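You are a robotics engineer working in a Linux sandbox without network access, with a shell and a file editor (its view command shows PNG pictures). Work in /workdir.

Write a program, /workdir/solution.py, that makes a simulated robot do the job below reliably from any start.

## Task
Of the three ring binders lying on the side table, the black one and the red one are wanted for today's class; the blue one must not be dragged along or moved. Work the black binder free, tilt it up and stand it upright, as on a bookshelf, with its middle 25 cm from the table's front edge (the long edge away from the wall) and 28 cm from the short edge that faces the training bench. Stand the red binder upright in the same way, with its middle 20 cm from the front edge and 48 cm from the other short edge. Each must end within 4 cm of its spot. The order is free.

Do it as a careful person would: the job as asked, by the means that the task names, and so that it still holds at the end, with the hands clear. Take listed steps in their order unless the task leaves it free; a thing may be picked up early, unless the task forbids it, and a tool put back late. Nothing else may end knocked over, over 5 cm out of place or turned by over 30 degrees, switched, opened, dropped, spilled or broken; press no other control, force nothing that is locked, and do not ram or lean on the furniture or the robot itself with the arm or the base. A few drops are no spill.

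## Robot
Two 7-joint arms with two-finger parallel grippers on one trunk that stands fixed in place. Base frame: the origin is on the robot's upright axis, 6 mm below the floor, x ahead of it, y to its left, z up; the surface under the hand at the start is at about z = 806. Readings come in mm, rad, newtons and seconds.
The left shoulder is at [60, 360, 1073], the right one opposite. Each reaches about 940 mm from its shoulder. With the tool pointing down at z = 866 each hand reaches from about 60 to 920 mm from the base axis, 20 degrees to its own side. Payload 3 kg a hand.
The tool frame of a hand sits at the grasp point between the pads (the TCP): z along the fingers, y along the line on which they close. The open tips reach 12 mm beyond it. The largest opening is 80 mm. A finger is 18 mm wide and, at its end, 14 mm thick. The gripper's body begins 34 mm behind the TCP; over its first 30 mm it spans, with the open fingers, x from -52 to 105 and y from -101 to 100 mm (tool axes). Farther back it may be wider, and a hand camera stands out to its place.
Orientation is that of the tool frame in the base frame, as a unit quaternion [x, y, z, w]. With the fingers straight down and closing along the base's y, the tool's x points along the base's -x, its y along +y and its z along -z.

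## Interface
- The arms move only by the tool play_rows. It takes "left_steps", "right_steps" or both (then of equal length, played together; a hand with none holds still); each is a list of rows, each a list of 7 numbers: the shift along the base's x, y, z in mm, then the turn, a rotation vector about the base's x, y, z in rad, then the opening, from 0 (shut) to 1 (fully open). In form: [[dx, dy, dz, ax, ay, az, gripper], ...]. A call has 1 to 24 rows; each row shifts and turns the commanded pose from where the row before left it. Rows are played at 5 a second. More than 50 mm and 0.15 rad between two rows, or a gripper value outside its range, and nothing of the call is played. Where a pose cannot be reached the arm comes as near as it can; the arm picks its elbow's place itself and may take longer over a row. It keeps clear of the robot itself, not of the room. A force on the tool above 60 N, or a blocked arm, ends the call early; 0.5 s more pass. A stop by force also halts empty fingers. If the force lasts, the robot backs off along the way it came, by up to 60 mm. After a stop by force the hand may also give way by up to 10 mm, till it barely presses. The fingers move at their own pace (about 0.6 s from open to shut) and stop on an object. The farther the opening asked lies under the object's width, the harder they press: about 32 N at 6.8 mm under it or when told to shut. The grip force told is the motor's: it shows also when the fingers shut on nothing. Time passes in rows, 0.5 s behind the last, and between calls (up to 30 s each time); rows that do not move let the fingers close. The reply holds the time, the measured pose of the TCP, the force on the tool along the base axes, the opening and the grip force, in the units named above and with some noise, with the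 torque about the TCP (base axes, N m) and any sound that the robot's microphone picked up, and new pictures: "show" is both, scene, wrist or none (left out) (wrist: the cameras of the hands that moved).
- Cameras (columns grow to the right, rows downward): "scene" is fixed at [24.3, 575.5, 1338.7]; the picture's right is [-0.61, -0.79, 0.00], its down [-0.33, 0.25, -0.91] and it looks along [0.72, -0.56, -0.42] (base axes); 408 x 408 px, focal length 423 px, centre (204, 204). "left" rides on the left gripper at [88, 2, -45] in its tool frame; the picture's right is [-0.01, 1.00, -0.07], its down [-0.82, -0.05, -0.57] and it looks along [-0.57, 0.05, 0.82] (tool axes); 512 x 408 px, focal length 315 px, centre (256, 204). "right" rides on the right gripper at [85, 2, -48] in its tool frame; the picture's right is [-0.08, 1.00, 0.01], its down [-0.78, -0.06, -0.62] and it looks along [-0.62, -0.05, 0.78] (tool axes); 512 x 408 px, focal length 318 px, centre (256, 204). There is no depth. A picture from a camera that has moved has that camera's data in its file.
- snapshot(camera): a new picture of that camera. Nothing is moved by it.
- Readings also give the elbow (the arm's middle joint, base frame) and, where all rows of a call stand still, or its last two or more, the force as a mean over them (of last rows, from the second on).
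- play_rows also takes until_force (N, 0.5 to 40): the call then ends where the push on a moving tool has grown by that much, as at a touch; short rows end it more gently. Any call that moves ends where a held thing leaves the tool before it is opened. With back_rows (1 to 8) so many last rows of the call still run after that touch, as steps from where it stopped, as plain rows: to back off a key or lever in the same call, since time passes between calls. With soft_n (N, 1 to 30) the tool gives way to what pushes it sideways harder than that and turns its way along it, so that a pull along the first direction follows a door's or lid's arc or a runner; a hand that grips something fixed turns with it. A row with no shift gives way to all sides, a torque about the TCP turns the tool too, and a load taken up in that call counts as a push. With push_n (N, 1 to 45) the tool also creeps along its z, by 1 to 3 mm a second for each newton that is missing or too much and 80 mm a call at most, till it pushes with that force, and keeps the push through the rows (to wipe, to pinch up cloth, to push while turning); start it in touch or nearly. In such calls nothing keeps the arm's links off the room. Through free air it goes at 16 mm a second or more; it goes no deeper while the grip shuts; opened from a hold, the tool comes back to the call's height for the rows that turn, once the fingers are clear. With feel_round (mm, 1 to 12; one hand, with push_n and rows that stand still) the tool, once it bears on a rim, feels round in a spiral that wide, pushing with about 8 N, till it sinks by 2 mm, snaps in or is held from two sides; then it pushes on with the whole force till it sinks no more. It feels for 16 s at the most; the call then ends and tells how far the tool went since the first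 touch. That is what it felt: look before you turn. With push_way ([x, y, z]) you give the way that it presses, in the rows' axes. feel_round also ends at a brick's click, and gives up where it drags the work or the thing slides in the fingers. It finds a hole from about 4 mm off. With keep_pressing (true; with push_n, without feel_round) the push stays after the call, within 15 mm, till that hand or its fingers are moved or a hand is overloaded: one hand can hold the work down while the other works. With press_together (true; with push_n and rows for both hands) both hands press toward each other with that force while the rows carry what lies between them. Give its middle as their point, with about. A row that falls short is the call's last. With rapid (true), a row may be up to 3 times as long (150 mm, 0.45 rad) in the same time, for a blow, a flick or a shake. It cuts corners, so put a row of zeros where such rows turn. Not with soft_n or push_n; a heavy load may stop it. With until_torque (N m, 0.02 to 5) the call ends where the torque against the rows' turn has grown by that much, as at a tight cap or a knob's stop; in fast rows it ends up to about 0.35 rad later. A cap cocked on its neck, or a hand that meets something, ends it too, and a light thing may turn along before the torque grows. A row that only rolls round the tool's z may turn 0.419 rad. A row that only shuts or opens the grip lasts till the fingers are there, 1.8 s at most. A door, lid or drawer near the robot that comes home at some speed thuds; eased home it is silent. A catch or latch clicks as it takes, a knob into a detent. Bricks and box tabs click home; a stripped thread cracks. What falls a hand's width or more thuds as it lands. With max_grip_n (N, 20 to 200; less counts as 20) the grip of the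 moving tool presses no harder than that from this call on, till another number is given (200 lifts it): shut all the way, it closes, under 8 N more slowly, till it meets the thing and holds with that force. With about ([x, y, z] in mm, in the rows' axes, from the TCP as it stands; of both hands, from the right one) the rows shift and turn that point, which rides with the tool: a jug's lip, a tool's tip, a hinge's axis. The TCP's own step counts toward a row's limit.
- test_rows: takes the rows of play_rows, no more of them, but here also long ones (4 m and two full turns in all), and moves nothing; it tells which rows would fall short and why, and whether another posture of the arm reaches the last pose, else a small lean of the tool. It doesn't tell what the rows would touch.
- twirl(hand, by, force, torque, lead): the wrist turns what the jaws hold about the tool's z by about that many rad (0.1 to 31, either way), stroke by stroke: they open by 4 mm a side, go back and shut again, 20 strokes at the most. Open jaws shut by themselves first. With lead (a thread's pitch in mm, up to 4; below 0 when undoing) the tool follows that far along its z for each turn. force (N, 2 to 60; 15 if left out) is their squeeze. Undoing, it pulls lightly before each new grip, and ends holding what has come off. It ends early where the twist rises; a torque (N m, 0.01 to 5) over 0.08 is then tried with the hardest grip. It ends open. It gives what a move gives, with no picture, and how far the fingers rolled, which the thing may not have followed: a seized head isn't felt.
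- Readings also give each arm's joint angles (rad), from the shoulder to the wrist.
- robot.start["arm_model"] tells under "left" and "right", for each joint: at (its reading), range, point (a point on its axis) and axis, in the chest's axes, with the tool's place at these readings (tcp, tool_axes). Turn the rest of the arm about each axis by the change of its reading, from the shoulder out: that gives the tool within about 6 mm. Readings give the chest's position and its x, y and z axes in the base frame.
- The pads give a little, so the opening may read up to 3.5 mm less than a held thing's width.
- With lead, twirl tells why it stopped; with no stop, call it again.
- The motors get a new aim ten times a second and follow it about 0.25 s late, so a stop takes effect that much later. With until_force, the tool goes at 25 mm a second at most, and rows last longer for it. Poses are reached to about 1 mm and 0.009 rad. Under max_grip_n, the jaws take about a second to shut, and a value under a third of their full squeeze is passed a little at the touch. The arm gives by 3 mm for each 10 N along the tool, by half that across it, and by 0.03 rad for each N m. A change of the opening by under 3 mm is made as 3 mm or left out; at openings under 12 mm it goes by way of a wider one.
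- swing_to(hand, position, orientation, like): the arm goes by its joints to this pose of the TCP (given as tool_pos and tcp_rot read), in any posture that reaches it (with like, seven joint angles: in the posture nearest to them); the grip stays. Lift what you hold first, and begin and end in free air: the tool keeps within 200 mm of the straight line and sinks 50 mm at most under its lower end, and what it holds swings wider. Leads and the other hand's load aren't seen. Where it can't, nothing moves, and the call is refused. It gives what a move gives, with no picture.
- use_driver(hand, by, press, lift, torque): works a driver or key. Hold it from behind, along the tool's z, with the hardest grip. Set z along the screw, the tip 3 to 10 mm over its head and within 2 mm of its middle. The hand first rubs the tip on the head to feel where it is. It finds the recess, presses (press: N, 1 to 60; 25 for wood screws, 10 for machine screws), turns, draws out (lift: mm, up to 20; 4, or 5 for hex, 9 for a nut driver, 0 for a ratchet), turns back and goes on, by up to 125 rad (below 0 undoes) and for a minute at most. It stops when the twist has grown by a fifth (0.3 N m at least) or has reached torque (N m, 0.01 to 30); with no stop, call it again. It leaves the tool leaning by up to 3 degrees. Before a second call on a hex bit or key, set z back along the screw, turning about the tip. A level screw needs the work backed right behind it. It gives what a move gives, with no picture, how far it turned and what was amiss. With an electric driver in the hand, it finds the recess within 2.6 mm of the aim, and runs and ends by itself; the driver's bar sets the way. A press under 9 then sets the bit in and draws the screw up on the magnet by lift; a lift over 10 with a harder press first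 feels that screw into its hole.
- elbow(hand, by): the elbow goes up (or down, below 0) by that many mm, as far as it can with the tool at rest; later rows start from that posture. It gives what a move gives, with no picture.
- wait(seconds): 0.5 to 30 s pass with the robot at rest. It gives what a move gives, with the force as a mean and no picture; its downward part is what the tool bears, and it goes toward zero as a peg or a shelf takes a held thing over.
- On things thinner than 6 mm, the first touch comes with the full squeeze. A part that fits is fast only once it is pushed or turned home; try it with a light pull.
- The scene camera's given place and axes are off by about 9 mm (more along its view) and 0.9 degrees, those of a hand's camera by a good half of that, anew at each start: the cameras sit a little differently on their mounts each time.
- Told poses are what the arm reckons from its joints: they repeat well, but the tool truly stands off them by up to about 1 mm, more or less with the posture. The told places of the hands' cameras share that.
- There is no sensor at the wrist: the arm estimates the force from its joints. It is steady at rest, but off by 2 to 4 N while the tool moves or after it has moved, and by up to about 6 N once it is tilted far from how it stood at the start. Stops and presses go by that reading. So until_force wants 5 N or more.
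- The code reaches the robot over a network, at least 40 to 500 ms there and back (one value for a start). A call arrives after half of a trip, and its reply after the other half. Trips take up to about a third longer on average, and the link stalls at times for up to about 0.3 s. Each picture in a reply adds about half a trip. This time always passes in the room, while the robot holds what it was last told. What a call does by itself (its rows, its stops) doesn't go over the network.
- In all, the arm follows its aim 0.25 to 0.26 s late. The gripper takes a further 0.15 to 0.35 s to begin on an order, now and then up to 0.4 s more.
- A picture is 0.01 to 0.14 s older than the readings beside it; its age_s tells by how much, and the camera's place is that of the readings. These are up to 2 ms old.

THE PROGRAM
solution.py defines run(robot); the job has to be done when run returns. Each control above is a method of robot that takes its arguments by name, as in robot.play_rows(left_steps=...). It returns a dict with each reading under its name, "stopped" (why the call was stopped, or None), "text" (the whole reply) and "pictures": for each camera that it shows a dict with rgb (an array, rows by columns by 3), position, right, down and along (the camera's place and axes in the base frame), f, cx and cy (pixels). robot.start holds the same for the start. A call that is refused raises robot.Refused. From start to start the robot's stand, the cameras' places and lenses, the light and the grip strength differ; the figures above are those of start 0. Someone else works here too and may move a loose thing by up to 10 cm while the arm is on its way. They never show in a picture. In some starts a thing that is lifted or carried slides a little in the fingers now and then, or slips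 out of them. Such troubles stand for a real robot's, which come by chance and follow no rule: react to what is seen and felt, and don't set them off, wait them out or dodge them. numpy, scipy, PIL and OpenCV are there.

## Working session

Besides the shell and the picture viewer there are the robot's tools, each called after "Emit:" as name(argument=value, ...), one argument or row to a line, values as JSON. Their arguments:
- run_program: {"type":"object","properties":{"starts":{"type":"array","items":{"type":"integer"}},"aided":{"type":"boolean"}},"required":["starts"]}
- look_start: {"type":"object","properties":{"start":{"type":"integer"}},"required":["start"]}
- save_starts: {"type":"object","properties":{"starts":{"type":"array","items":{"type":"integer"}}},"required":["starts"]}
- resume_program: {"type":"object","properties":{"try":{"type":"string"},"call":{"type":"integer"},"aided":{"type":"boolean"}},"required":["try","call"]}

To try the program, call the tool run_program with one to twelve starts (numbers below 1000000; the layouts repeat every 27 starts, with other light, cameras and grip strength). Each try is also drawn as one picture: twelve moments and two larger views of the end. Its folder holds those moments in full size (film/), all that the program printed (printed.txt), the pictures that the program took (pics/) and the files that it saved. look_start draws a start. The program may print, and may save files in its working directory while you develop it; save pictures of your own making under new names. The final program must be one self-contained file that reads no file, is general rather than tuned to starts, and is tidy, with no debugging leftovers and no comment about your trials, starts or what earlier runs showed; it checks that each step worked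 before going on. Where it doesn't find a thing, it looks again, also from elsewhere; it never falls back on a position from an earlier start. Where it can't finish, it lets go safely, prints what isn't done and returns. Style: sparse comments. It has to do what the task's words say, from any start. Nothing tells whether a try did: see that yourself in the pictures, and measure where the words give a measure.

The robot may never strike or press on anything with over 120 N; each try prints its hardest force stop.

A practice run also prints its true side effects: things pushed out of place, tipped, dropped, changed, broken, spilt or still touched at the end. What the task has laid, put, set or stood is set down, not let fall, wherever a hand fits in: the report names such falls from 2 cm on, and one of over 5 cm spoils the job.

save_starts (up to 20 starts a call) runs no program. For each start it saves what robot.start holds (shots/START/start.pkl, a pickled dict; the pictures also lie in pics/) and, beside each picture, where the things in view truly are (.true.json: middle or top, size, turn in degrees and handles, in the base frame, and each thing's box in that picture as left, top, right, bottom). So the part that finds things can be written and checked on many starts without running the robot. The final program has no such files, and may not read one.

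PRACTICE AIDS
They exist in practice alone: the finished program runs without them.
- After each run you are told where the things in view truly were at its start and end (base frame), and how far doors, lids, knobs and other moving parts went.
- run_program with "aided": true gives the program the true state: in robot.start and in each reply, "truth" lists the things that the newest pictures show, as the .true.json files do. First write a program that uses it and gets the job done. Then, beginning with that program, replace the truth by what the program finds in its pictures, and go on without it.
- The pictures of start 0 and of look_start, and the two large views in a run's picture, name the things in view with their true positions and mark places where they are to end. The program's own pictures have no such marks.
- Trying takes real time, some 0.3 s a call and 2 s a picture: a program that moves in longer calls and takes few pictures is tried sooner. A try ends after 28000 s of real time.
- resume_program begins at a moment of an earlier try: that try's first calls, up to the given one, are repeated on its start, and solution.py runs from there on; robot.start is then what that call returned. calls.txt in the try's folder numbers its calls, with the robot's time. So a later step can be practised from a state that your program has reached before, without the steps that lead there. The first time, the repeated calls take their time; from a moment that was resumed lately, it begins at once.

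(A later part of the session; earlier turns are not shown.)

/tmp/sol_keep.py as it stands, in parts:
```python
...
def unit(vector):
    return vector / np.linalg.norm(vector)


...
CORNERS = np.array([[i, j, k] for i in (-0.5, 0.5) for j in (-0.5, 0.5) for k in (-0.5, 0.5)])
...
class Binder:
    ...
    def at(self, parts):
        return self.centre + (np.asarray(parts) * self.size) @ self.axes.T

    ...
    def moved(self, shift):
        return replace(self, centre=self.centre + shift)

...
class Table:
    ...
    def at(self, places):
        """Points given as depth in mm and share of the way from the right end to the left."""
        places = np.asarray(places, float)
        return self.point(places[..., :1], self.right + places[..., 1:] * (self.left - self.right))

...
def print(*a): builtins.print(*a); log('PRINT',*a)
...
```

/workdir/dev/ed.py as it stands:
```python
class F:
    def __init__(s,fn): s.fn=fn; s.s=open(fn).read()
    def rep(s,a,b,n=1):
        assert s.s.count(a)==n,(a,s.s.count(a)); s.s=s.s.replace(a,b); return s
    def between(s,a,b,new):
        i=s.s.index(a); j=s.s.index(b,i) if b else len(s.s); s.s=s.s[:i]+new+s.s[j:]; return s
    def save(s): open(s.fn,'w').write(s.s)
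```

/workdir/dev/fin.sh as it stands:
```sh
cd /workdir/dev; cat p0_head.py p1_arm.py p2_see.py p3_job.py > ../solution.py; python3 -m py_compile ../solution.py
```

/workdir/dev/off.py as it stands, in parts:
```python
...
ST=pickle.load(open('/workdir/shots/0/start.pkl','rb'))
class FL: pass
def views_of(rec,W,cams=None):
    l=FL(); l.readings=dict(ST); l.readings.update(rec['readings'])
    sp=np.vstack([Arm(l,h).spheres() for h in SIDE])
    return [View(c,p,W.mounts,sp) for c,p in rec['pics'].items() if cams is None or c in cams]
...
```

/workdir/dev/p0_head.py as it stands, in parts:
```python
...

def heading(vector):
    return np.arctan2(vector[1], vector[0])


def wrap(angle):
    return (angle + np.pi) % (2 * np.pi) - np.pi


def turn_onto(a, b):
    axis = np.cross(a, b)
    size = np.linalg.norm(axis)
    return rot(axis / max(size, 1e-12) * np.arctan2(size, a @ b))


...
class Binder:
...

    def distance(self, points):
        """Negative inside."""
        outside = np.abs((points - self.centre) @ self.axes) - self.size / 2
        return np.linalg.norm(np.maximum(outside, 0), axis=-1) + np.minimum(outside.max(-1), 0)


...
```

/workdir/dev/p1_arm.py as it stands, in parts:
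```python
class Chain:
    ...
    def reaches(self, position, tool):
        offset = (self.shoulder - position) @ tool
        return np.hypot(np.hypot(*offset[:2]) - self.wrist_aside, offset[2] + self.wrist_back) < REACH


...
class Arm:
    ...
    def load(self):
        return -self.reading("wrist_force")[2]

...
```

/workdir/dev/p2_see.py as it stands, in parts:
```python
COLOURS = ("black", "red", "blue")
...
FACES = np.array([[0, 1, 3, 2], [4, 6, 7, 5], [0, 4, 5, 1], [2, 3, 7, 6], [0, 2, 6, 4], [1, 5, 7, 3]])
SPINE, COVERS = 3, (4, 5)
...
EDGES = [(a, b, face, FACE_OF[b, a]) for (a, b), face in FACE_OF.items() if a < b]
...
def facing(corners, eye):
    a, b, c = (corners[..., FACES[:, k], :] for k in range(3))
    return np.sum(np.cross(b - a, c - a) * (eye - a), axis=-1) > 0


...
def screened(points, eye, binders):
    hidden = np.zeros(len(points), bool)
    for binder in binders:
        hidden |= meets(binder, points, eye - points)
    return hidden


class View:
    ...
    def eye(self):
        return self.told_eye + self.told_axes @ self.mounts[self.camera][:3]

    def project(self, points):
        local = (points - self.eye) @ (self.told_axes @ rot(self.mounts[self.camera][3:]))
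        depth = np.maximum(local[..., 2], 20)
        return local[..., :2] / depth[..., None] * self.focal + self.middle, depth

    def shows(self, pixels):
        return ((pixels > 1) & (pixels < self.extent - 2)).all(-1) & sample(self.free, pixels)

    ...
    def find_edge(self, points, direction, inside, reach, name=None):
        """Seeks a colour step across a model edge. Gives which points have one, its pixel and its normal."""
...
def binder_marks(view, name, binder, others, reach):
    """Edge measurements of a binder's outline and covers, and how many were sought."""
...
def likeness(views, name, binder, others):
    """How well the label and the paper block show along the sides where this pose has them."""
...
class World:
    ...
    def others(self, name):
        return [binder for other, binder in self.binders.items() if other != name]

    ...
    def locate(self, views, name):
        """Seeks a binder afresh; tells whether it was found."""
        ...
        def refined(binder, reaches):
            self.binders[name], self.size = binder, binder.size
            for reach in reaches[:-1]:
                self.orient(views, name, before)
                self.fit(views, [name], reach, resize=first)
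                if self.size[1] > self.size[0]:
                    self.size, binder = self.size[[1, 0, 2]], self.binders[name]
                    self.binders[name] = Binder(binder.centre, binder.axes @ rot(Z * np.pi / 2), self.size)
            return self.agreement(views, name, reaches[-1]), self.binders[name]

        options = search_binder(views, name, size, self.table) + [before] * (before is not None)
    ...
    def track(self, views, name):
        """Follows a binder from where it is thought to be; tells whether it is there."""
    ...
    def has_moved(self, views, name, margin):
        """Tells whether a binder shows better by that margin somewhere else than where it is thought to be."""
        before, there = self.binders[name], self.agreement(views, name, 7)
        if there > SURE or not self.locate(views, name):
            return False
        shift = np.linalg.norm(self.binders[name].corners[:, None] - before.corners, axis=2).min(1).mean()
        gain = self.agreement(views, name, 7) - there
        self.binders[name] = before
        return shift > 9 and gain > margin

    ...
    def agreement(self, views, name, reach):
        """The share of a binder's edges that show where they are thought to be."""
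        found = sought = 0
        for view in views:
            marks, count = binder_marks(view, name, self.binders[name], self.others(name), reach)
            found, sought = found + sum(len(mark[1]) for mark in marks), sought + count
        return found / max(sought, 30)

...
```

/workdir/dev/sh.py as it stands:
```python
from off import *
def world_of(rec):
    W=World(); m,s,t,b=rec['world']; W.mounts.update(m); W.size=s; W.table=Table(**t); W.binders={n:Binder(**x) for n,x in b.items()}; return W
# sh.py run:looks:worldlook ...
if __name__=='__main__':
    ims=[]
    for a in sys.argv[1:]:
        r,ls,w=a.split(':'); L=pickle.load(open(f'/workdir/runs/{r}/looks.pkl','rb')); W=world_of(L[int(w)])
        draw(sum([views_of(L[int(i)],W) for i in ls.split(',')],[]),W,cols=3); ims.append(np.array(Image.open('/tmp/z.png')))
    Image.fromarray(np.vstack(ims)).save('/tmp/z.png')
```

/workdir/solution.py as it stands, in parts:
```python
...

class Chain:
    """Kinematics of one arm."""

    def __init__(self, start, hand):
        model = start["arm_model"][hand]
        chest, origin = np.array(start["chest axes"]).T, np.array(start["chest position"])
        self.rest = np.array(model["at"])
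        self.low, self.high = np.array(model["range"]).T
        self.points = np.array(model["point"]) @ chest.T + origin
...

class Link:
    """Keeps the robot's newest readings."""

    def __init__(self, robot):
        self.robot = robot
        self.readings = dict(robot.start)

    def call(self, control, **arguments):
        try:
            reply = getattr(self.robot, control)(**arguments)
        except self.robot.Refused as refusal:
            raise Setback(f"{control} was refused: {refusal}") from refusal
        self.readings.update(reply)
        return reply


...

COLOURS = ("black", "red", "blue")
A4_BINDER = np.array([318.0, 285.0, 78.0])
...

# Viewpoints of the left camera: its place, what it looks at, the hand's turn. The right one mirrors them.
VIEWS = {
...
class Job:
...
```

View /tmp/z.png

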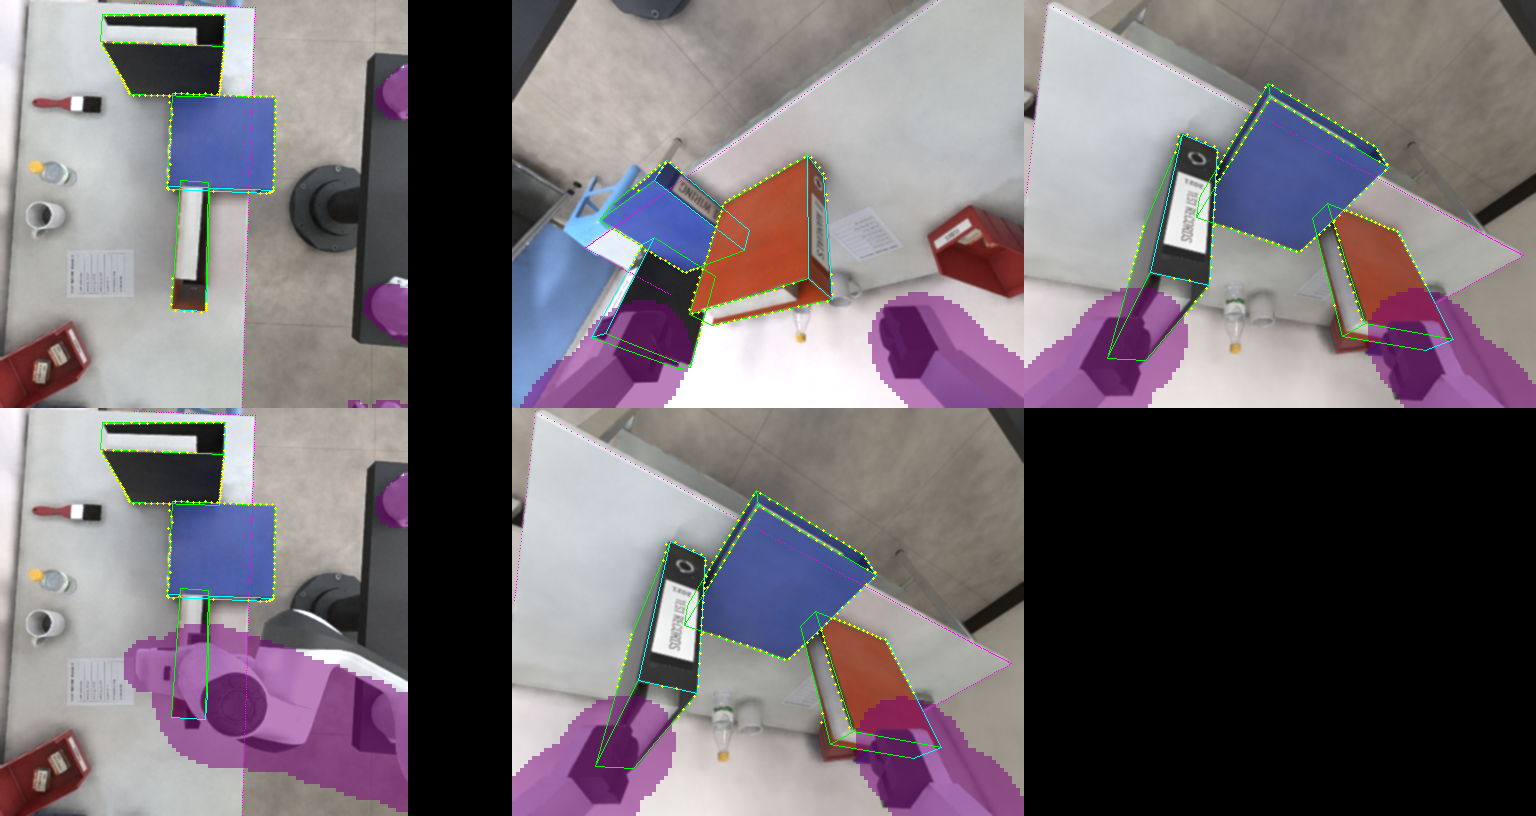

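```bash
cd /workdir/dev; cp p2_see.py bak/p2_v28.py; cat t3.py; cat > t4.py <<'E'
# replays every look_over and confirm of the runs; stores results for comparing versions
from sh import *
def one(d):
    L=pickle.load(open(d+'/looks.pkl','rb')); out=[]
    for i,r in enumerate(L):
        if r['tag']=='look_over':
            W=world_of(r); v=views_of(r,W)+views_of(L[i+1],W)
            for n in COLOURS:
                t=W.track(v,n); ok=t or W.locate(v,n); b=W.binders[n]
                a=W.agreement(v,n,6); wrong=[]
                for k in range(2):
                  for s in (-30,30):
                    W.binders[n]=b.moved(np.eye(3)[k]*s); wrong.append(W.agreement(v,n,6))
                W.binders[n]=b
                out.append((d[-12:],i,n,t,ok,a,max(wrong),b.centre,b.axes,b.standing))
    return out
if __name__=='__main__':
    import multiprocessing as mp
    ds=sum([sorted(glob.glob(f'/workdir/runs/{a}_start*')) for a in sys.argv[2:]],[])
    with mp.Pool(2) as p: R=sum(p.map(one,ds),[])
    pickle.dump(R,open(sys.argv[1],'wb'))
    for st in (False,True):
        a=np.array([r[5] for r in R if r[9]==st]); w=np.array([r[6] for r in R if r[9]==st])
        print('standing',st,len(a),'right',(100*np.percentile(a,[0,2,10,50])).round(),'wrong',(100*np.percentile(w,[50,90,100])).round(),'tracked',sum(r[3] for r in R if r[9]==st),'lost',sum(not r[4] for r in R if r[9]==st))
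E
nproc; export OMP_NUM_THREADS=1 OPENBLAS_NUM_THREADS=1; time python3 t4.py /tmp/old.pkl 024 025 026 027 028
```

```text
from off import *
def f(d):
    L=pickle.load(open(d+'/looks.pkl','rb')); W=World(); t0=time.time()
    if L[0]['tag']=='ends':
        V=views_of(L[0],W)+views_of(L[1],W,('left','right'))+views_of(L[2],W,('left','right')); P=views_of(L[3],W)
    else:
        V=sum([views_of(r,W) for r in L[:4]],[]); P=views_of(L[4],W)
    W.table=search_table({v.camera:v for v in V[:2]})
    ok=W.survey(V)
    if not ok: return d+' FAIL'
    T=true_binders(L[0]) if L[0]['truth'] else None
    I=lambda v:np.round(v).astype(int)
    return ' '.join(map(str,[d.split('/')[-1],'all',*['%.2f'%W.agreement(V,n,5) for n in COLOURS],'scene',*['%.2f'%W.agreement(V[2:3],n,5) for n in COLOURS],'park',*['%.2f'%W.agreement(P,n,5) for n in COLOURS],I(W.mounts['scene'][:3]),I(W.mounts['scene'][3:]*1000),
      *([I(W.binders[n].centre-T[n].centre) for n in COLOURS] if T else [])]))
pmap(f,[d for a in sys.argv[1:] for d in sorted(glob.glob('/workdir/runs/'+a))])
2
standing False 448 right [58. 69. 79. 87.] wrong [47. 53. 67.] tracked 337 lost 0
standing True 242 right [54. 56. 66. 80.] wrong [42. 50. 68.] tracked 171 lost 0
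real	2m46.948s
user	5m25.306s
sys	0m0.807s
```

```bash
cd /workdir/dev; python3 - <<'E'
from ed import F
F('p2_see.py').between("def binder_marks(","def likeness(",'''def binder_marks(view, name, binder, others, reach):
    """Edge measurements of a binder's outline and covers, and how many were found and sought."""
    corners, marks, tally = binder.corners, [], np.zeros(2)
    front = facing(corners, view.eye)
    for a, b, *faces in EDGES:
        seen = [face for face in faces if front[face]]
        if not seen or max(faces) < SPINE or (len(seen) == 2 and SPINE in faces and max(faces) > SPINE):
            continue
        count = int(np.linalg.norm(corners[b] - corners[a]) / 18)
        parts = CORNERS[a] + (CORNERS[b] - CORNERS[a]) * ((np.arange(count) + 0.5) / count)[:, None]
        points = binder.at(parts)
        parts = parts[view.shows(view.project(points)[0]) & ~screened(points, view.eye, others)]
        if len(parts):
            face = max(seen)
            inside = corners[FACES[face]].mean(0)
            found, pixels, normals = view.find_edge(binder.at(parts), corners[b] - corners[a], inside, reach, name)
            marks.append((view, parts[found], pixels, normals))
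            # A cover seen edge-on is easily missed, so it counts for less.
            broad = face >= SPINE and abs(unit(view.eye - inside) @ binder.axes[:, face // 2]) > 0.15
            tally += np.array([found.sum(), len(parts)]) * (1 if broad else 0.35)
    return marks, tally


''').between("        found = sought = 0\n","        return found / max(sought, 30)",'''        found, sought = sum(binder_marks(view, name, self.binders[name], self.others(name), reach)[1] for view in views)
''').save()
E
export OMP_NUM_THREADS=1 OPENBLAS_NUM_THREADS=1; python3 t4.py /tmp/new.pkl 024 025 026 027 028
cat > cmp.py <<'E'
import pickle,numpy as np,sys
A=pickle.load(open(sys.argv[1],'rb'));B=pickle.load(open(sys.argv[2],'rb'))
for a,b in zip(A,B):
    d=np.linalg.norm(a[7]-b[7]); r=np.degrees(np.arccos(np.clip((np.trace(a[8].T@b[8])-1)/2,-1,1)))
    if d>3 or r>2: print(a[:3],a[3],b[3],'%.2f %.2f'%(a[5],b[5]),a[7].round(),b[7].round(),'%.1f'%r)
E
python3 cmp.py /tmp/old.pkl /tmp/new.pkl
```

```text
standing False 448 right [53. 67. 77. 86.] wrong [44. 50. 66.] tracked 329 lost 0
standing True 242 right [59. 64. 70. 82.] wrong [38. 48. 65.] tracked 190 lost 0
('024_start157', 5, 'red') False False 0.61 0.57 [651. 130. 834.] [632. 131. 869.] 92.6
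('/025_start29', 5, 'red') False False 0.69 0.68 [667. 185. 837.] [653. 168. 837.] 89.8
('026_start184', 10, 'black') False False 0.65 0.66 [ 767. -359.  966.] [ 767. -365.  966.] 2.6
('026_start184', 20, 'black') False False 0.66 0.66 [ 767. -359.  966.] [ 770. -358. 1029.] 3.2
('026_start184', 25, 'black') False False 0.64 0.64 [ 766. -359.  966.] [ 767. -364.  965.] 2.4
('026_start184', 35, 'black') False False 0.64 0.68 [ 766. -359.  966.] [ 766. -365.  966.] 2.6
('028_start202', 15, 'blue') False True 0.89 0.78 [ 605. -233.  848.] [ 605. -230.  850.] 179.8
```

```bash
cd /workdir/dev; cp bak/p2_v28.py p2_see.py; python3 sh.py 024_start157:5,6:7 025_start29:5,6:7 026_start184:20,21:22
```

```text
(no output)
```

View /tmp/z.png

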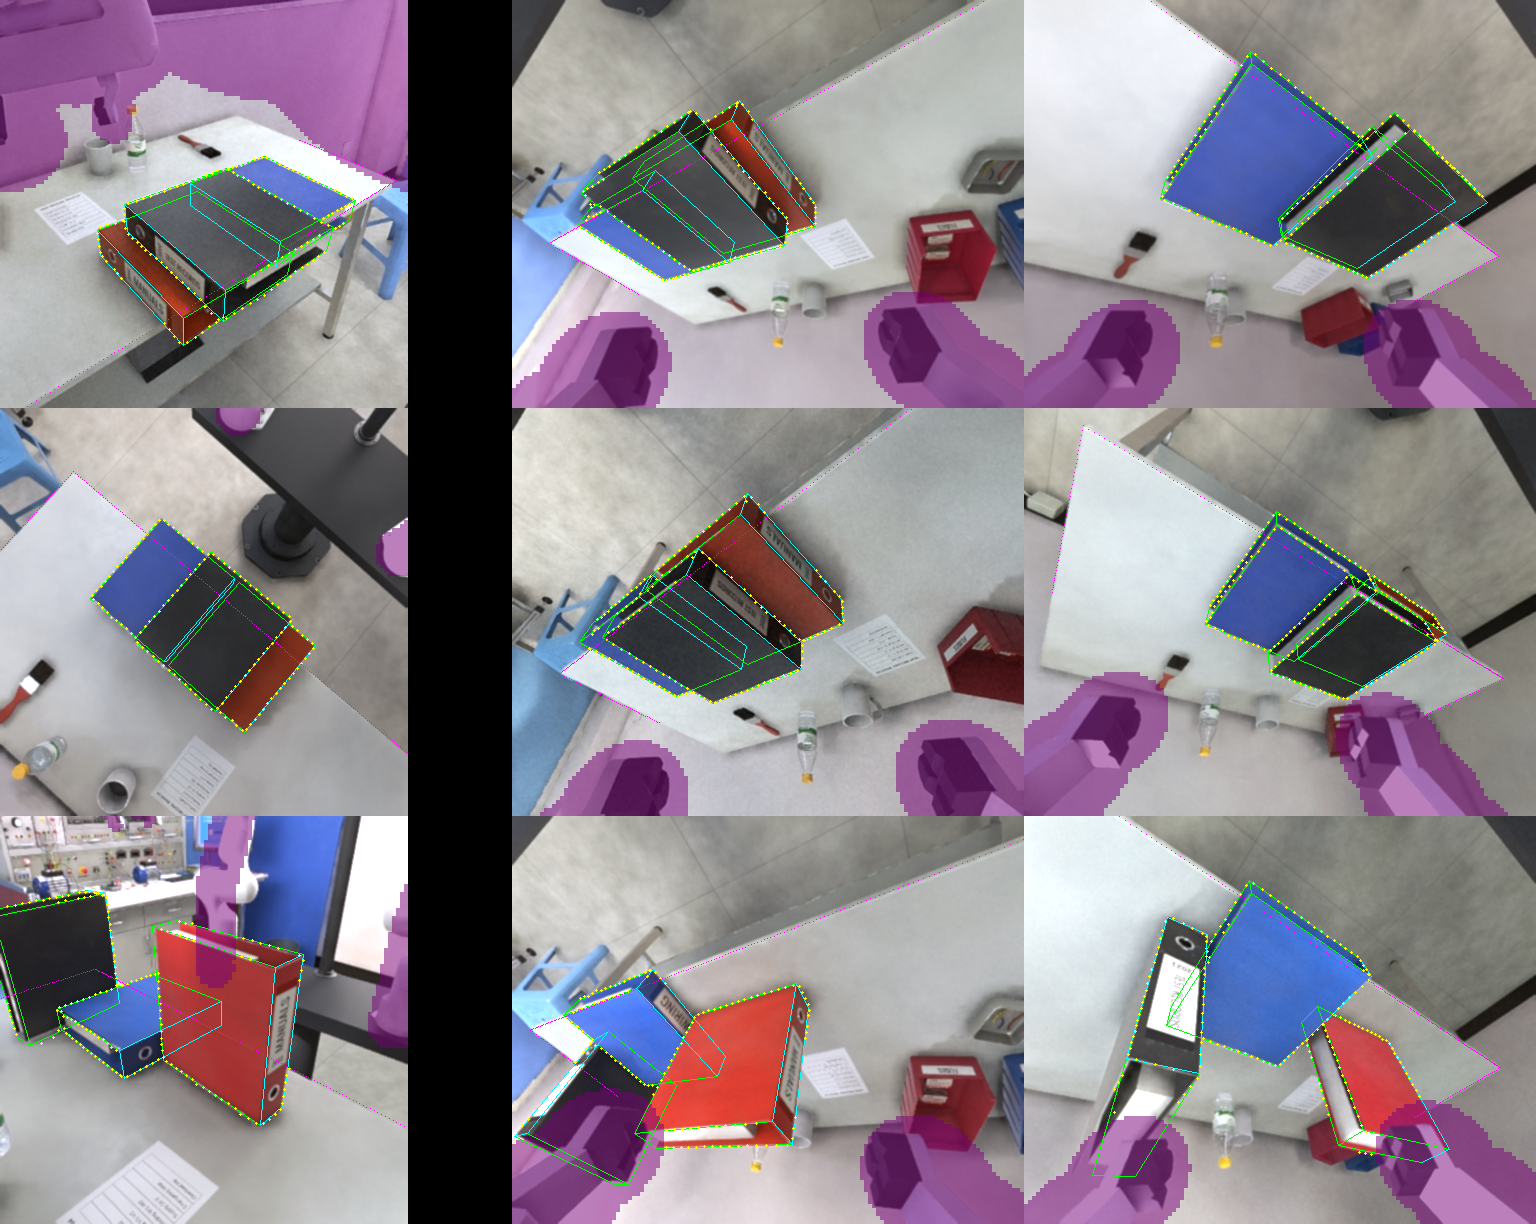

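```bash
cd /workdir/dev; python3 - <<'E'
from ed import F
F('p0_head.py').rep('''    def distance(self, points):
''','''    def apart(self, other):
        return np.linalg.norm(self.corners[:, None] - other.corners, axis=2).min(1).mean()

    def distance(self, points):
''').save()
F('p2_see.py').rep("""            return self.agreement(views, name, reaches[-1]), self.binders[name]
""","""            stayed = before is not None and before.apart(self.binders[name]) < 15
            return self.agreement(views, name, reaches[-1]) + 0.06 * stayed, self.binders[name]
""").rep("""        shift = np.linalg.norm(self.binders[name].corners[:, None] - before.corners, axis=2).min(1).mean()
        gain = self.agreement(views, name, 7) - there
""","""        shift, gain = before.apart(self.binders[name]), self.agreement(views, name, 7) - there
""").save()
E
export OMP_NUM_THREADS=1 OPENBLAS_NUM_THREADS=1; python3 t4.py /tmp/new.pkl 024 025 026 027 028; python3 cmp.py /tmp/old.pkl /tmp/new.pkl;  f() { sed 's/ q \[[^]]*\]//' | cut -c1-150; }; grep -E " r stand/(feel|take/grip|grip)| r stand \[|PRINT|!|SEE (track|locate) black True|left the" ../runs/028_start207/log.txt | f;  grep -E " l stand/(feel|take/grip|grip)|PRINT|!|SEE (track|locate) red True|left the" ../runs/028_start199/log.txt | tail -22| f
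```

```text
standing False 448 right [58. 69. 79. 87.] wrong [47. 53. 67.] tracked 337 lost 0
standing True 242 right [54. 56. 66. 80.] wrong [42. 50. 68.] tracked 171 lost 0
('026_start184', 10, 'black') False False 0.65 0.62 [ 767. -359.  966.] [ 767. -365.  966.] 2.6
SEE locate black True 0.00 -> 0.68 [674.6  -3.3 908.4] [ 1.8  0.7 -6.1] []
SEE locate black True 0.75 -> 0.80 [672.9   3.4 905.1] [ 2.2 -0.7 -5.7] []
SEE locate black True 0.37 -> 0.91 [629.7   9.6 907. ] [ 2.1 -0.2 -6.3] []
   89.3 r stand/take/grip [491.1, 23.9, 907.3] f [-5.3, -3.2, 2.9] w 73.4 44.6 
   95.8 r stand [643.8, -25.8, 1201.3] f [-2.1, -1.2, -10.6] w 73.4 44.9 
   112.2 r stand/carry [783.0, -428.9, 1166.1] f [0.4, -0.8, 0.7] w 17.7 0.1 stopped in row 5 (right hand): the held thing left the tool; the commande
   112.8 r stand/grip [783.0, -429.0, 1166.1] f [-0.1, -1.1, 0.3] w 0.0 34.6 stopped in row 1 (right hand): the held thing left the tool; the commande
PRINT Looking again: the black binder slipped out.
SEE locate black True 0.22 -> 0.77 [ 755.9 -436.8  957.7] [-57.9  75.9  57.9] []
SEE locate black True 0.72 -> 0.78 [ 757.8 -435.8  958. ] [-56.6  76.1  57.1] []
SEE locate black True 0.69 -> 0.77 [ 758.  -435.9  957.8] [-56.5  76.1  57. ] []
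   145.7 r stand/take/grip [757.4, -433.7, 1097.6] f [-1.5, -0.3, 1.3] w 73.4 44.9 
SEE locate black True 0.69 -> 0.67 [ 758.4 -436.6  956.5] [-54.1  77.4  54.4] []
   149.3 r stand [757.4, -434.2, 1196.3] f [-1.6, -1.6, -10.3] w 73.4 45.0 
   159.6 r stand/feel [783.7, -429.2, 1097.8] f [0.1, -1.8, -7.3] w 73.4 44.9 stopped in row 12 (right hand): the force on the tool changed by as much
SEE track black True 0.80 -> 0.82 [ 782.4 -432.3  957.7] [-64.5  72.2  64.6] []
SEE track black True 0.81 -> 0.81 [ 782.3 -432.4  957.7] [-64.5  72.2  64.5] []
PRINT The black binder stands on its spot.
PRINT The red binder stands on its spot.
SEE locate red True 0.00 -> 0.63 [694.8  81.4 824.8] [ 2.1 -0.1 -5.1] []
SEE locate red True 0.68 -> 0.69 [694.4  82.9 828.5] [ 2.  -0.1 -5.6] []
SEE track red True 0.83 -> 0.83 [694.7  83.  830. ] [ 1.9 -0.1 -5.1] []
   175.0 l stand/take/grip [552.9, 96.7, 829.6] f [-0.4, 2.6, -7.1] w 67.3 46.5 
   192.0 l stand/carry [805.6, 295.4, 1142.3] f [-1.2, 0.6, -1.3] w 0.0 35.3 stopped in row 5 (left hand): the held thing left the tool; the commanded
   193.3 l stand/grip [806.0, 295.2, 1142.1] f [-1.5, 1.2, -1.3] w 0.0 35.6 
PRINT Looking again: the red binder slipped out.
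SEE track red True 0.13 -> 0.85 [820.1 274.8 962.7] [-65.1  71.8  65.3] []
   225.7 l stand/take/grip [820.8, 277.5, 1105.2] f [-1.8, -0.5, -0.4] w 67.3 46.4 
   230.9 l stand/grip [820.2, 278.0, 1126.8] f [-1.8, 2.6, 3.1] w 67.0 44.9 
PRINT Looking again: the red binder did not get all the way: its weight has gone from the hand.
SEE track red True 0.79 -> 0.85 [815.5 276.5 962.6] [-65.5  71.5  65.7] []
   263.6 l stand/take/grip [815.7, 278.9, 1103.8] f [-1.4, 0.3, 0.5] w 67.3 45.6 
   268.8 l stand/carry [816.4, 295.9, 1142.1] f [-1.2, 0.5, -0.3] w 0.0 31.9 stopped in row 4 (left hand): the held thing left the tool; the commanded
   270.1 l stand/grip [816.3, 295.9, 1141.8] f [-1.0, 0.5, -0.5] w 0.0 32.2 
PRINT Looking again: the red binder slipped out.
SEE track red True 0.24 -> 0.87 [820.5 280.2 962.7] [-64.2  72.2  64.5] []
   301.6 l stand/take/grip [820.2, 282.7, 1105.2] f [-1.4, 1.6, 2.0] w 67.3 45.8 
   314.3 l stand/feel [820.9, 333.7, 1105.3] f [-2.7, 2.3, -10.8] w 67.3 46.0 stopped in row 12 (left hand): the force on the tool changed by as much 
SEE track red True 0.80 -> 0.81 [820.4 332.2 962.7] [-65.3  71.6  65.5] []
PRINT The black binder stands on its spot.
PRINT The red binder stands on its spot.
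```

```bash
cd /workdir/dev; sh fin.sh; python3 - <<'E'
import ast,re
s=open('/workdir/solution.py').read(); t=ast.parse(s)
names=[n.name for n in ast.walk(t) if isinstance(n,(ast.FunctionDef,ast.ClassDef))]+[x.id for n in t.body if isinstance(n,ast.Assign) for x in ast.walk(n.targets[0]) if isinstance(x,ast.Name)]+re.findall(r'self\.(\w+)',s)
print('unused',sorted({n for n in names if len(re.findall(r'\b%s\b'%n,s))<2}))
print('long',[(i+1,len(l)) for i,l in enumerate(s.split('\n')) if len(l)>120], len(s.split('\n')))
E
cat > force.py <<'E'


# dev only: exercises the fall-back paths
_n={'survey':0,'loc':0}
_st=search_table
def search_table(views):
    _n['survey']+=1; t=_st(views); print('TABLE',t and np.round([t.yaw*57.3,t.front,t.right,t.left],1))
    return t if _n['survey']>1 else None
_lo=Job.look_over
def look_over(s):
    W=s.world; tr,lc=W.track,W.locate
    W.track=lambda v,n: len(v)>6 and tr(v,n); W.locate=lambda v,n: len(v)>6 and lc(v,n)
    _lo(s); del W.track,W.locate
Job.look_over=look_over
_hp=Job.hook_pose
Job.hook_pose=lambda s,name: None if int(s.world.table.front*100)%2 else _hp(s,name)
E
cat p0_head.py p1_arm.py p2_see.py p3_job.py spy.py force.py > ../solution.py; python3 -m py_compile ../solution.py
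```

```text
unused ['heading', 'wrap']
long [] 1127
```

Emit:
run_program(
  starts=[39,40,41,43,44,54,57,60],
)

```text
start 39: the program ran to its end; ended at 309 s after 199 calls; force stops 0; side effects: none; picture: runs/029_start39/film.png
truly, at the start (base frame, mm): ring binder middle [650.0, -21.0, 912.0], turned 92.0 degrees; side table top top [922.0, 163.0, 802.0], turned -178.0 degrees; ring binder middle [643.0, 166.0, 835.0], turned 92.0 degrees; ring binder middle [653.0, -125.0, 835.0], turned 92.0 degrees
truly, at the end (base frame, mm): ring binder middle [811.0, -319.0, 961.0], turned -88.0 degrees; side table top top [922.0, 163.0, 802.0], turned -178.0 degrees; ring binder middle [738.0, 424.0, 961.0], turned -89.0 degrees; ring binder middle [649.0, -123.0, 835.0], turned 92.0 degrees
TABLE [   1.5  553.  -608.   877. ]
TABLE [   1.5  553.  -608.   877. ]
Looking again: the black binder did not get all the way: its weight has gone from the hand.
Looking again: the red binder did not get all the way: its weight has gone from the hand.
The black binder stands on its spot.
The red binder stands on its spot.

start 40: the program ran to its end; ended at 235 s after 129 calls; force stops 0; side effects: none; picture: runs/029_start40/film.png
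truly, at the start (base frame, mm): ring binder middle [618.0, -128.0, 919.0], turned 84.0 degrees; side table top top [914.0, 14.0, 809.0], turned 174.0 degrees; ring binder middle [638.0, 57.0, 842.0], turned 84.0 degrees; ring binder middle [607.0, -232.0, 842.0], turned 84.0 degrees
truly, at the end (base frame, mm): ring binder middle [737.0, -447.0, 968.0], turned -97.0 degrees; side table top top [914.0, 14.0, 809.0], turned 174.0 degrees; ring binder middle [766.0, 299.0, 968.0], turned -97.0 degrees; ring binder middle [607.0, -232.0, 842.0], turned 84.0 degrees
TABLE [  -6.5  529.  -638.   871. ]
TABLE [  -6.5  529.  -632.   871. ]
The black binder stands on its spot.
The red binder stands on its spot.

start 41: the program ran to its end; ended at 249 s after 131 calls; force stops 0; side effects: none; picture: runs/029_start41/film.png
truly, at the start (base frame, mm): ring binder middle [636.0, 26.0, 914.0], turned 86.0 degrees; side table top top [928.0, 104.0, 807.0], turned 176.0 degrees; ring binder middle [654.0, 138.0, 839.0], turned 86.0 degrees; ring binder middle [659.0, -148.0, 839.0], turned 86.0 degrees
truly, at the end (base frame, mm): ring binder middle [766.0, -355.0, 972.0], turned -95.0 degrees; side table top top [928.0, 104.0, 807.0], turned 176.0 degrees; ring binder middle [771.0, 382.0, 972.0], turned -95.0 degrees; ring binder middle [659.0, -148.0, 839.0], turned 86.0 degrees
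TABLE [  -4.  538. -578.  925.]
TABLE [  -4.  541. -575.  925.]
The black binder stands on its spot.
The red binder stands on its spot.

start 43: the program ran to its end; ended at 230 s after 131 calls; force stops 0; side effects: none; picture: runs/029_start43/film.png
truly, at the start (base frame, mm): ring binder middle [667.0, 82.0, 904.0], turned 86.0 degrees; side table top top [951.0, 111.0, 800.0], turned 176.0 degrees; ring binder middle [676.0, 133.0, 832.0], turned 86.0 degrees; ring binder middle [698.0, -162.0, 832.0], turned 87.0 degrees
truly, at the end (base frame, mm): ring binder middle [796.0, -362.0, 961.0], turned -94.0 degrees; side table top top [951.0, 111.0, 800.0], turned 176.0 degrees; ring binder middle [789.0, 388.0, 961.0], turned -94.0 degrees; ring binder middle [698.0, -162.0, 832.0], turned 87.0 degrees
TABLE [  -3.5  571.  -581.   922. ]
TABLE [  -4.  568. -578.  928.]
The black binder stands on its spot.
The red binder stands on its spot.

start 44: the program ran to its end; ended at 216 s after 131 calls; force stops 0; side effects: none; picture: runs/029_start44/film.png
truly, at the start (base frame, mm): ring binder middle [658.0, -38.0, 907.0], turned 84.0 degrees; side table top top [951.0, 32.0, 793.0], turned 174.0 degrees; ring binder middle [679.0, 70.0, 827.0], turned 84.0 degrees; ring binder middle [684.0, -231.0, 827.0], turned 84.0 degrees
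truly, at the end (base frame, mm): ring binder middle [780.0, -439.0, 958.0], turned -96.0 degrees; side table top top [951.0, 32.0, 793.0], turned 174.0 degrees; ring binder middle [801.0, 315.0, 958.0], turned -97.0 degrees; ring binder middle [684.0, -231.0, 827.0], turned 84.0 degrees
TABLE [  -5.5  568.  -620.   862. ]
TABLE [  -5.5  565.  -620.   865. ]
The black binder stands on its spot.
The red binder stands on its spot.

start 54: the program ran to its end; ended at 302 s after 167 calls; force stops 0; side effects: none; picture: runs/029_start54/film.png
truly, at the start (base frame, mm): ring binder middle [635.0, 60.0, 911.0], turned 94.0 degrees; side table top top [910.0, 129.0, 806.0], turned -176.0 degrees; ring binder middle [636.0, 111.0, 837.0], turned 94.0 degrees; ring binder middle [687.0, -159.0, 837.0], turned 94.0 degrees
truly, at the end (base frame, mm): ring binder middle [818.0, -347.0, 965.0], turned -85.0 degrees; side table top top [910.0, 129.0, 806.0], turned -176.0 degrees; ring binder middle [713.0, 381.0, 965.0], turned -87.0 degrees; ring binder middle [687.0, -159.0, 837.0], turned 94.0 degrees
TABLE [   4.  544. -683.  808.]
TABLE [   4.  544. -683.  811.]
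Looking again: the black binder slipped out.
The black binder stands on its spot.
The red binder stands on its spot.

start 57: the program ran to its end; ended at 271 s after 131 calls; force stops 0; side effects: none; picture: runs/029_start57/film.png
truly, at the start (base frame, mm): ring binder middle [629.0, 115.0, 900.0], turned 94.0 degrees; side table top top [905.0, 230.0, 794.0], turned -176.0 degrees; ring binder middle [630.0, 222.0, 826.0], turned 94.0 degrees; ring binder middle [676.0, -58.0, 826.0], turned 94.0 degrees
truly, at the end (base frame, mm): ring binder middle [813.0, -248.0, 959.0], turned -86.0 degrees; side table top top [905.0, 230.0, 794.0], turned -176.0 degrees; ring binder middle [713.0, 485.0, 959.0], turned -86.0 degrees; ring binder middle [676.0, -58.0, 826.0], turned 94.0 degrees
TABLE [   5.  547. -596.  901.]
TABLE [   5.  544. -599.  901.]
The black binder stands on its spot.
The red binder stands on its spot.

start 60: the program ran to its end; ended at 254 s after 134 calls; force stops 0; side effects: none; picture: runs/029_start60/film.png
truly, at the start (base frame, mm): ring binder middle [669.0, 176.0, 907.0], turned 96.0 degrees; ring binder middle [628.0, 226.0, 834.0], turned 96.0 degrees; ring binder middle [663.0, -83.0, 834.0], turned 96.0 degrees
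truly, at the end (base frame, mm): ring binder middle [828.0, -262.0, 955.0], turned -84.0 degrees; side table top top [899.0, 246.0, 803.0], turned -174.0 degrees; ring binder middle [696.0, 492.0, 955.0], turned -84.0 degrees; ring binder middle [663.0, -83.0, 834.0], turned 96.0 degrees
TABLE [   6.5  550.  -596.   892. ]
TABLE [   6.5  550.  -599.   895. ]
The black binder stands on its spot.
The red binder stands on its spot.
```

```bash
cd /workdir/dev; python3 ev.py 029 | cut -c1-90
```

```text
39 10( -7, -6)  6( -4, -4) touch 4.3,3.2,1.1 ag 0.72 hm 0.71 pulls 0 TABLE [   1.5  553.  
40  7( -4, -6)  6( -6, -1) touch 0.0,-0.7 ag 0.68 hm 0.76 pulls 1 TABLE [  -6.5  529.  -63
41 11(-11,  1)  8( -5, -6) touch 1.6,2.4 ag 0.79 hm 0.84 pulls 1 TABLE [  -4.  538. -578. 
43 12(  1,-12) 12(-10, -7) touch -2.6,-2.8,-1.7 ag 0.68 hm 0.74 pulls 0 TABLE [  -3.5  571
44 17( -1,-17)  9( -8, -3) touch 0.4,-0.4 ag 0.76 hm 0.86 pulls 1 TABLE [  -5.5  568.  -62
54  6( -5,  3) 10( -7, -7) touch 3.5,2.6 ag 0.62 hm 0.84 pulls 1 TABLE [   4.  544. -683. 
57  4( -4, -1)  2( -1, -2) touch -1.8,-1.7 ag 0.57 hm 0.88 pulls 1 TABLE [   5.  547. -596
60 28( -3,-28)  5( -3, -4) touch 5.1,3.8,4.7 ag 0.70 hm 0.81 pulls 0 TABLE [   6.5  550.  
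```

```bash
cd /workdir/dev; python3 - <<'E'
from ed import F
F('p0_head.py').between("def heading(vector):","def turn_onto","").save()
F('off.py').rep("class FL: pass","def wrap(a): return (a+np.pi)%(2*np.pi)-np.pi\nclass FL: pass").save()
E
sh fin.sh; grep -n "DBG\|open(\|pickle\|truth\|print(" ../solution.py; grep -n "#" ../solution.py; python3 - <<'E'
s=open('/workdir/solution.py').read()
for key in ('class Chain','COLOURS =','# Viewpoints','class Link'):
    i=s.index(key); print(repr(s[i-60:i+20]))
E
cp ../solution.py bak/final_v1.py; md5sum ../solution.py
```

```text
1106:                print(f"Looking again: {setback}.")
1115:        print(f"Stopping: {setback}.")
1117:        print(f"The {name} binder stands on its spot." if job.placed(name, TOO_FAR)
15:# Per binder: the table's end that it is measured from, mm from the front edge, mm from that end.
16:# The training bench stands beyond the table's right end.
313:        # A load that has slid down drags and leans; going back a little rights it.
372:# Top end, foot, open edge, spine, back cover, front cover; corners anticlockwise from outside.
497:                # Gloss can turn it grey; it still stays darker than the table, and colourless.
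504:        # Light bleeds into the dark binders by most of a pixel.
760:# Viewpoints of the left camera: its place, what it looks at, the hand's turn. The right one mirrors them.
772:# Per hand: the side of the binder that its camera is on (1: the spine's), and its lean toward
773:# the binder's open edge, which adds reach once the spine faces the robot.
842:        # How far off its spot each binder may be left; nothing counts before a hand has set it down.
'elf.point(depth, getattr(self, end) - SIDE[end] * offset)\n\n\nclass Chain:\n    """'
'e Setback(f"the {self.hand} arm was stopped in its swing")\n\nCOLOURS = ("black", '
'iduals, np.concatenate(start), max_nfev=12, x_scale=5).x)\n\n\n# Viewpoints of the '
' - self.wrist_aside, offset[2] + self.wrist_back) < REACH\n\n\nclass Link:\n    """K'
8bec10e683f4263dec4a91fa5a3ef1af  ../solution.py
```

Emit:
run_program(
  starts=[209,210,211,212,213,214,215,216,217,218,219,220],
)

```text
start 209: the program ran to its end; ended at 192 s after 102 calls; force stops 0; side effects: none; picture: runs/030_start209/film.png
truly, at the start (base frame, mm): ring binder middle [676.0, 115.0, 909.0], turned 91.0 degrees; ring binder middle [641.0, 164.0, 836.0], turned 91.0 degrees; ring binder middle [646.0, -127.0, 836.0], turned 91.0 degrees
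truly, at the end (base frame, mm): ring binder middle [802.0, -324.0, 963.0], turned -90.0 degrees; side table top top [920.0, 158.0, 804.0], turned -179.0 degrees; ring binder middle [744.0, 424.0, 963.0], turned -90.0 degrees; ring binder middle [645.0, -127.0, 836.0], turned 91.0 degrees
The black binder stands on its spot.
The red binder stands on its spot.

start 210: the program ran to its end; ended at 176 s after 97 calls; force stops 0; side effects: none; picture: runs/030_start210/film.png
truly, at the start (base frame, mm): ring binder middle [620.0, -129.0, 915.0], turned 84.0 degrees; side table top top [915.0, 15.0, 806.0], turned 174.0 degrees; ring binder middle [639.0, 53.0, 839.0], turned 84.0 degrees; ring binder middle [609.0, -233.0, 839.0], turned 84.0 degrees
truly, at the end (base frame, mm): ring binder middle [741.0, -452.0, 965.0], turned -97.0 degrees; side table top top [915.0, 15.0, 806.0], turned 174.0 degrees; ring binder middle [768.0, 290.0, 965.0], turned -97.0 degrees; ring binder middle [609.0, -233.0, 839.0], turned 84.0 degrees
The black binder stands on its spot.
The red binder stands on its spot.

start 211: the program ran to its end; ended at 186 s after 96 calls; force stops 0; side effects: none; picture: runs/030_start211/film.png
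truly, at the start (base frame, mm): ring binder middle [674.0, 79.0, 909.0], turned 86.0 degrees; side table top top [926.0, 101.0, 801.0], turned 176.0 degrees; ring binder middle [653.0, 132.0, 833.0], turned 86.0 degrees; ring binder middle [666.0, -167.0, 833.0], turned 86.0 degrees
truly, at the end (base frame, mm): ring binder middle [765.0, -373.0, 966.0], turned -95.0 degrees; side table top top [926.0, 101.0, 801.0], turned 176.0 degrees; ring binder middle [773.0, 381.0, 966.0], turned -94.0 degrees; ring binder middle [666.0, -167.0, 833.0], turned 86.0 degrees
The black binder stands on its spot.
The red binder stands on its spot.

start 212: the program ran to its end; ended at 191 s after 97 calls; force stops 0; side effects: none; picture: runs/030_start212/film.png
truly, at the start (base frame, mm): ring binder middle [667.0, -3.0, 909.0], turned 93.0 degrees; side table top top [939.0, 183.0, 799.0], turned -178.0 degrees; ring binder middle [659.0, 183.0, 832.0], turned 92.0 degrees; ring binder middle [672.0, -107.0, 832.0], turned 92.0 degrees
truly, at the end (base frame, mm): ring binder middle [830.0, -306.0, 958.0], turned -89.0 degrees; side table top top [939.0, 183.0, 799.0], turned -178.0 degrees; ring binder middle [752.0, 435.0, 958.0], turned -88.0 degrees; ring binder middle [672.0, -107.0, 832.0], turned 93.0 degrees
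The black binder stands on its spot.
The red binder stands on its spot.

start 213: the program ran to its end; ended at 235 s after 131 calls; force stops 0; side effects: none; picture: runs/030_start213/film.png
truly, at the start (base frame, mm): ring binder middle [655.0, 18.0, 919.0], turned 86.0 degrees; side table top top [946.0, 98.0, 806.0], turned 176.0 degrees; ring binder middle [672.0, 126.0, 840.0], turned 86.0 degrees; ring binder middle [689.0, -174.0, 840.0], turned 86.0 degrees
truly, at the end (base frame, mm): ring binder middle [793.0, -379.0, 971.0], turned -95.0 degrees; side table top top [946.0, 98.0, 806.0], turned 176.0 degrees; ring binder middle [786.0, 366.0, 971.0], turned -95.0 degrees; ring binder middle [689.0, -174.0, 840.0], turned 86.0 degrees
The black binder stands on its spot.
The red binder stands on its spot.

start 214: the program ran to its end; ended at 183 s after 100 calls; force stops 0; side effects: none; picture: runs/030_start214/film.png
truly, at the start (base frame, mm): ring binder middle [667.0, 10.0, 906.0], turned 93.0 degrees; side table top top [936.0, 200.0, 797.0], turned -177.0 degrees; ring binder middle [656.0, 192.0, 830.0], turned 93.0 degrees; ring binder middle [674.0, -95.0, 830.0], turned 93.0 degrees
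truly, at the end (base frame, mm): ring binder middle [840.0, -286.0, 956.0], turned -88.0 degrees; side table top top [936.0, 200.0, 797.0], turned -177.0 degrees; ring binder middle [742.0, 454.0, 956.0], turned -88.0 degrees; ring binder middle [674.0, -95.0, 830.0], turned 93.0 degrees
The black binder stands on its spot.
The red binder stands on its spot.

start 215: the program ran to its end; ended at 165 s after 94 calls; force stops 0; side effects: none; picture: runs/030_start215/film.png
truly, at the start (base frame, mm): ring binder middle [660.0, -64.0, 902.0], turned 85.0 degrees; side table top top [951.0, 87.0, 793.0], turned 175.0 degrees; ring binder middle [674.0, 121.0, 825.0], turned 85.0 degrees; ring binder middle [651.0, -169.0, 825.0], turned 85.0 degrees
truly, at the end (base frame, mm): ring binder middle [787.0, -382.0, 951.0], turned -94.0 degrees; side table top top [951.0, 87.0, 793.0], turned 175.0 degrees; ring binder middle [796.0, 365.0, 951.0], turned -95.0 degrees; ring binder middle [651.0, -169.0, 825.0], turned 85.0 degrees
The black binder stands on its spot.
The red binder stands on its spot.

start 216: the program ran to its end; ended at 194 s after 99 calls; force stops 0; side effects: none; picture: runs/030_start216/film.png
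truly, at the start (base frame, mm): ring binder middle [635.0, 61.0, 911.0], turned 94.0 degrees; ring binder middle [636.0, 111.0, 837.0], turned 94.0 degrees; ring binder middle [687.0, -159.0, 837.0], turned 94.0 degrees
truly, at the end (base frame, mm): ring binder middle [819.0, -344.0, 965.0], turned -86.0 degrees; side table top top [910.0, 129.0, 806.0], turned -176.0 degrees; ring binder middle [713.0, 373.0, 965.0], turned -88.0 degrees; ring binder middle [687.0, -159.0, 837.0], turned 94.0 degrees
The black binder stands on its spot.
The red binder stands on its spot.

start 217: the program ran to its end; ended at 206 s after 100 calls; force stops 0; side effects: none; picture: runs/030_start217/film.png
truly, at the start (base frame, mm): ring binder middle [693.0, 74.0, 906.0], turned 89.0 degrees; ring binder middle [669.0, 122.0, 834.0], turned 89.0 degrees; ring binder middle [690.0, -160.0, 834.0], turned 89.0 degrees
truly, at the end (base frame, mm): ring binder middle [810.0, -360.0, 968.0], turned -91.0 degrees; side table top top [944.0, 108.0, 803.0], turned 179.0 degrees; ring binder middle [771.0, 378.0, 968.0], turned -91.0 degrees; ring binder middle [689.0, -160.0, 834.0], turned 89.0 degrees
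The black binder stands on its spot.
The red binder stands on its spot.

start 218: the program ran to its end; ended at 212 s after 99 calls; force stops 0; side effects: none; picture: runs/030_start218/film.png
truly, at the start (base frame, mm): ring binder middle [672.0, 79.0, 910.0], turned 93.0 degrees; side table top top [942.0, 186.0, 803.0], turned -177.0 degrees; ring binder middle [667.0, 186.0, 835.0], turned 93.0 degrees; ring binder middle [681.0, -106.0, 835.0], turned 93.0 degrees
truly, at the end (base frame, mm): ring binder middle [836.0, -295.0, 958.0], turned -87.0 degrees; side table top top [942.0, 186.0, 803.0], turned -177.0 degrees; ring binder middle [754.0, 448.0, 958.0], turned -88.0 degrees; ring binder middle [681.0, -106.0, 835.0], turned 93.0 degrees
The black binder stands on its spot.
The red binder stands on its spot.

start 219: the program ran to its end; ended at 196 s after 100 calls; force stops 0; side effects: none; picture: runs/030_start219/film.png
truly, at the start (base frame, mm): ring binder middle [628.0, 113.0, 900.0], turned 94.0 degrees; side table top top [905.0, 230.0, 794.0], turned -176.0 degrees; ring binder middle [630.0, 222.0, 826.0], turned 94.0 degrees; ring binder middle [676.0, -58.0, 826.0], turned 94.0 degrees
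truly, at the end (base frame, mm): ring binder middle [813.0, -254.0, 959.0], turned -86.0 degrees; side table top top [905.0, 230.0, 794.0], turned -176.0 degrees; ring binder middle [711.0, 470.0, 959.0], turned -86.0 degrees; ring binder middle [676.0, -58.0, 826.0], turned 94.0 degrees
The black binder stands on its spot.
The red binder stands on its spot.

start 220: the program ran to its end; ended at 242 s after 119 calls; force stops 0; side effects: none; picture: runs/030_start220/film.png
truly, at the start (base frame, mm): ring binder middle [658.0, -130.0, 908.0], turned 85.0 degrees; side table top top [952.0, 19.0, 798.0], turned 175.0 degrees; ring binder middle [675.0, 56.0, 831.0], turned 85.0 degrees; ring binder middle [649.0, -234.0, 831.0], turned 85.0 degrees
truly, at the end (base frame, mm): ring binder middle [779.0, -446.0, 957.0], turned -96.0 degrees; side table top top [952.0, 19.0, 798.0], turned 175.0 degrees; ring binder middle [803.0, 301.0, 957.0], turned -95.0 degrees; ring binder middle [648.0, -234.0, 831.0], turned 85.0 degrees
Looking again: the red binder did not get all the way: its weight has gone from the hand.
The black binder stands on its spot.
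The red binder stands on its spot.
```

```bash
cd /workdir/dev; ls ../runs/030_start213; cat > meas.py <<'E'
import sys,numpy as np
# start, black x y, table x y yaw, red x y
for l in sys.stdin:
    s,bx,by,tx,ty,yaw,rx,ry=map(float,l.split()); a=np.radians(yaw-180); R=np.array([[np.cos(a),-np.sin(a)],[np.sin(a),np.cos(a)]])
    b=np.array([bx-tx,by-ty])@R; r=np.array([rx-tx,ry-ty])@R
    print(int(s),'black front %.0f end %.0f off %.0f | red front %.0f end %.0f off %.0f'%(b[0]+375,b[1]+750,np.hypot(b[0]+125,b[1]+470),r[0]+375,750-r[1],np.hypot(r[0]+175,r[1]-270)))
E
python3 meas.py <<'E'
209 802 -324 920 158 -179 744 424
210 741 -452 915 15 174 768 290
211 765 -373 926 101 176 773 381
212 830 -306 939 183 -177.5 752 435
213 793 -379 946 98 176 786 366
214 840 -286 936 200 -177 742 454
215 787 -382 951 87 175 796 365
216 819 -344 910 129 -176 713 373
217 810 -360 944 108 179 771 378
218 836 -295 942 186 -177 754 448
219 813 -254 905 230 -176 711 470
220 779 -446 952 19 175 803 301
E
```

```text
calls.txt
film
film.png
pics
printed.txt
solution.py
209 black front 249 end 270 off 10 | red front 204 end 481 off 4
210 black front 251 end 267 off 13 | red front 200 end 492 off 12
211 black front 247 end 266 off 14 | red front 203 end 481 off 3
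212 black front 245 end 266 off 15 | red front 199 end 490 off 10
213 black front 256 end 263 off 17 | red front 197 end 494 off 14
214 black front 254 end 270 off 11 | red front 195 end 486 off 8
215 black front 253 end 268 off 12 | red front 196 end 487 off 8
216 black front 251 end 285 off 5 | red front 196 end 493 off 14
217 black front 249 end 280 off 1 | red front 197 end 483 off 4
218 black front 244 end 275 off 8 | red front 201 end 479 off 2
219 black front 249 end 274 off 6 | red front 198 end 497 off 17
220 black front 243 end 272 off 11 | red front 202 end 482 off 3
```

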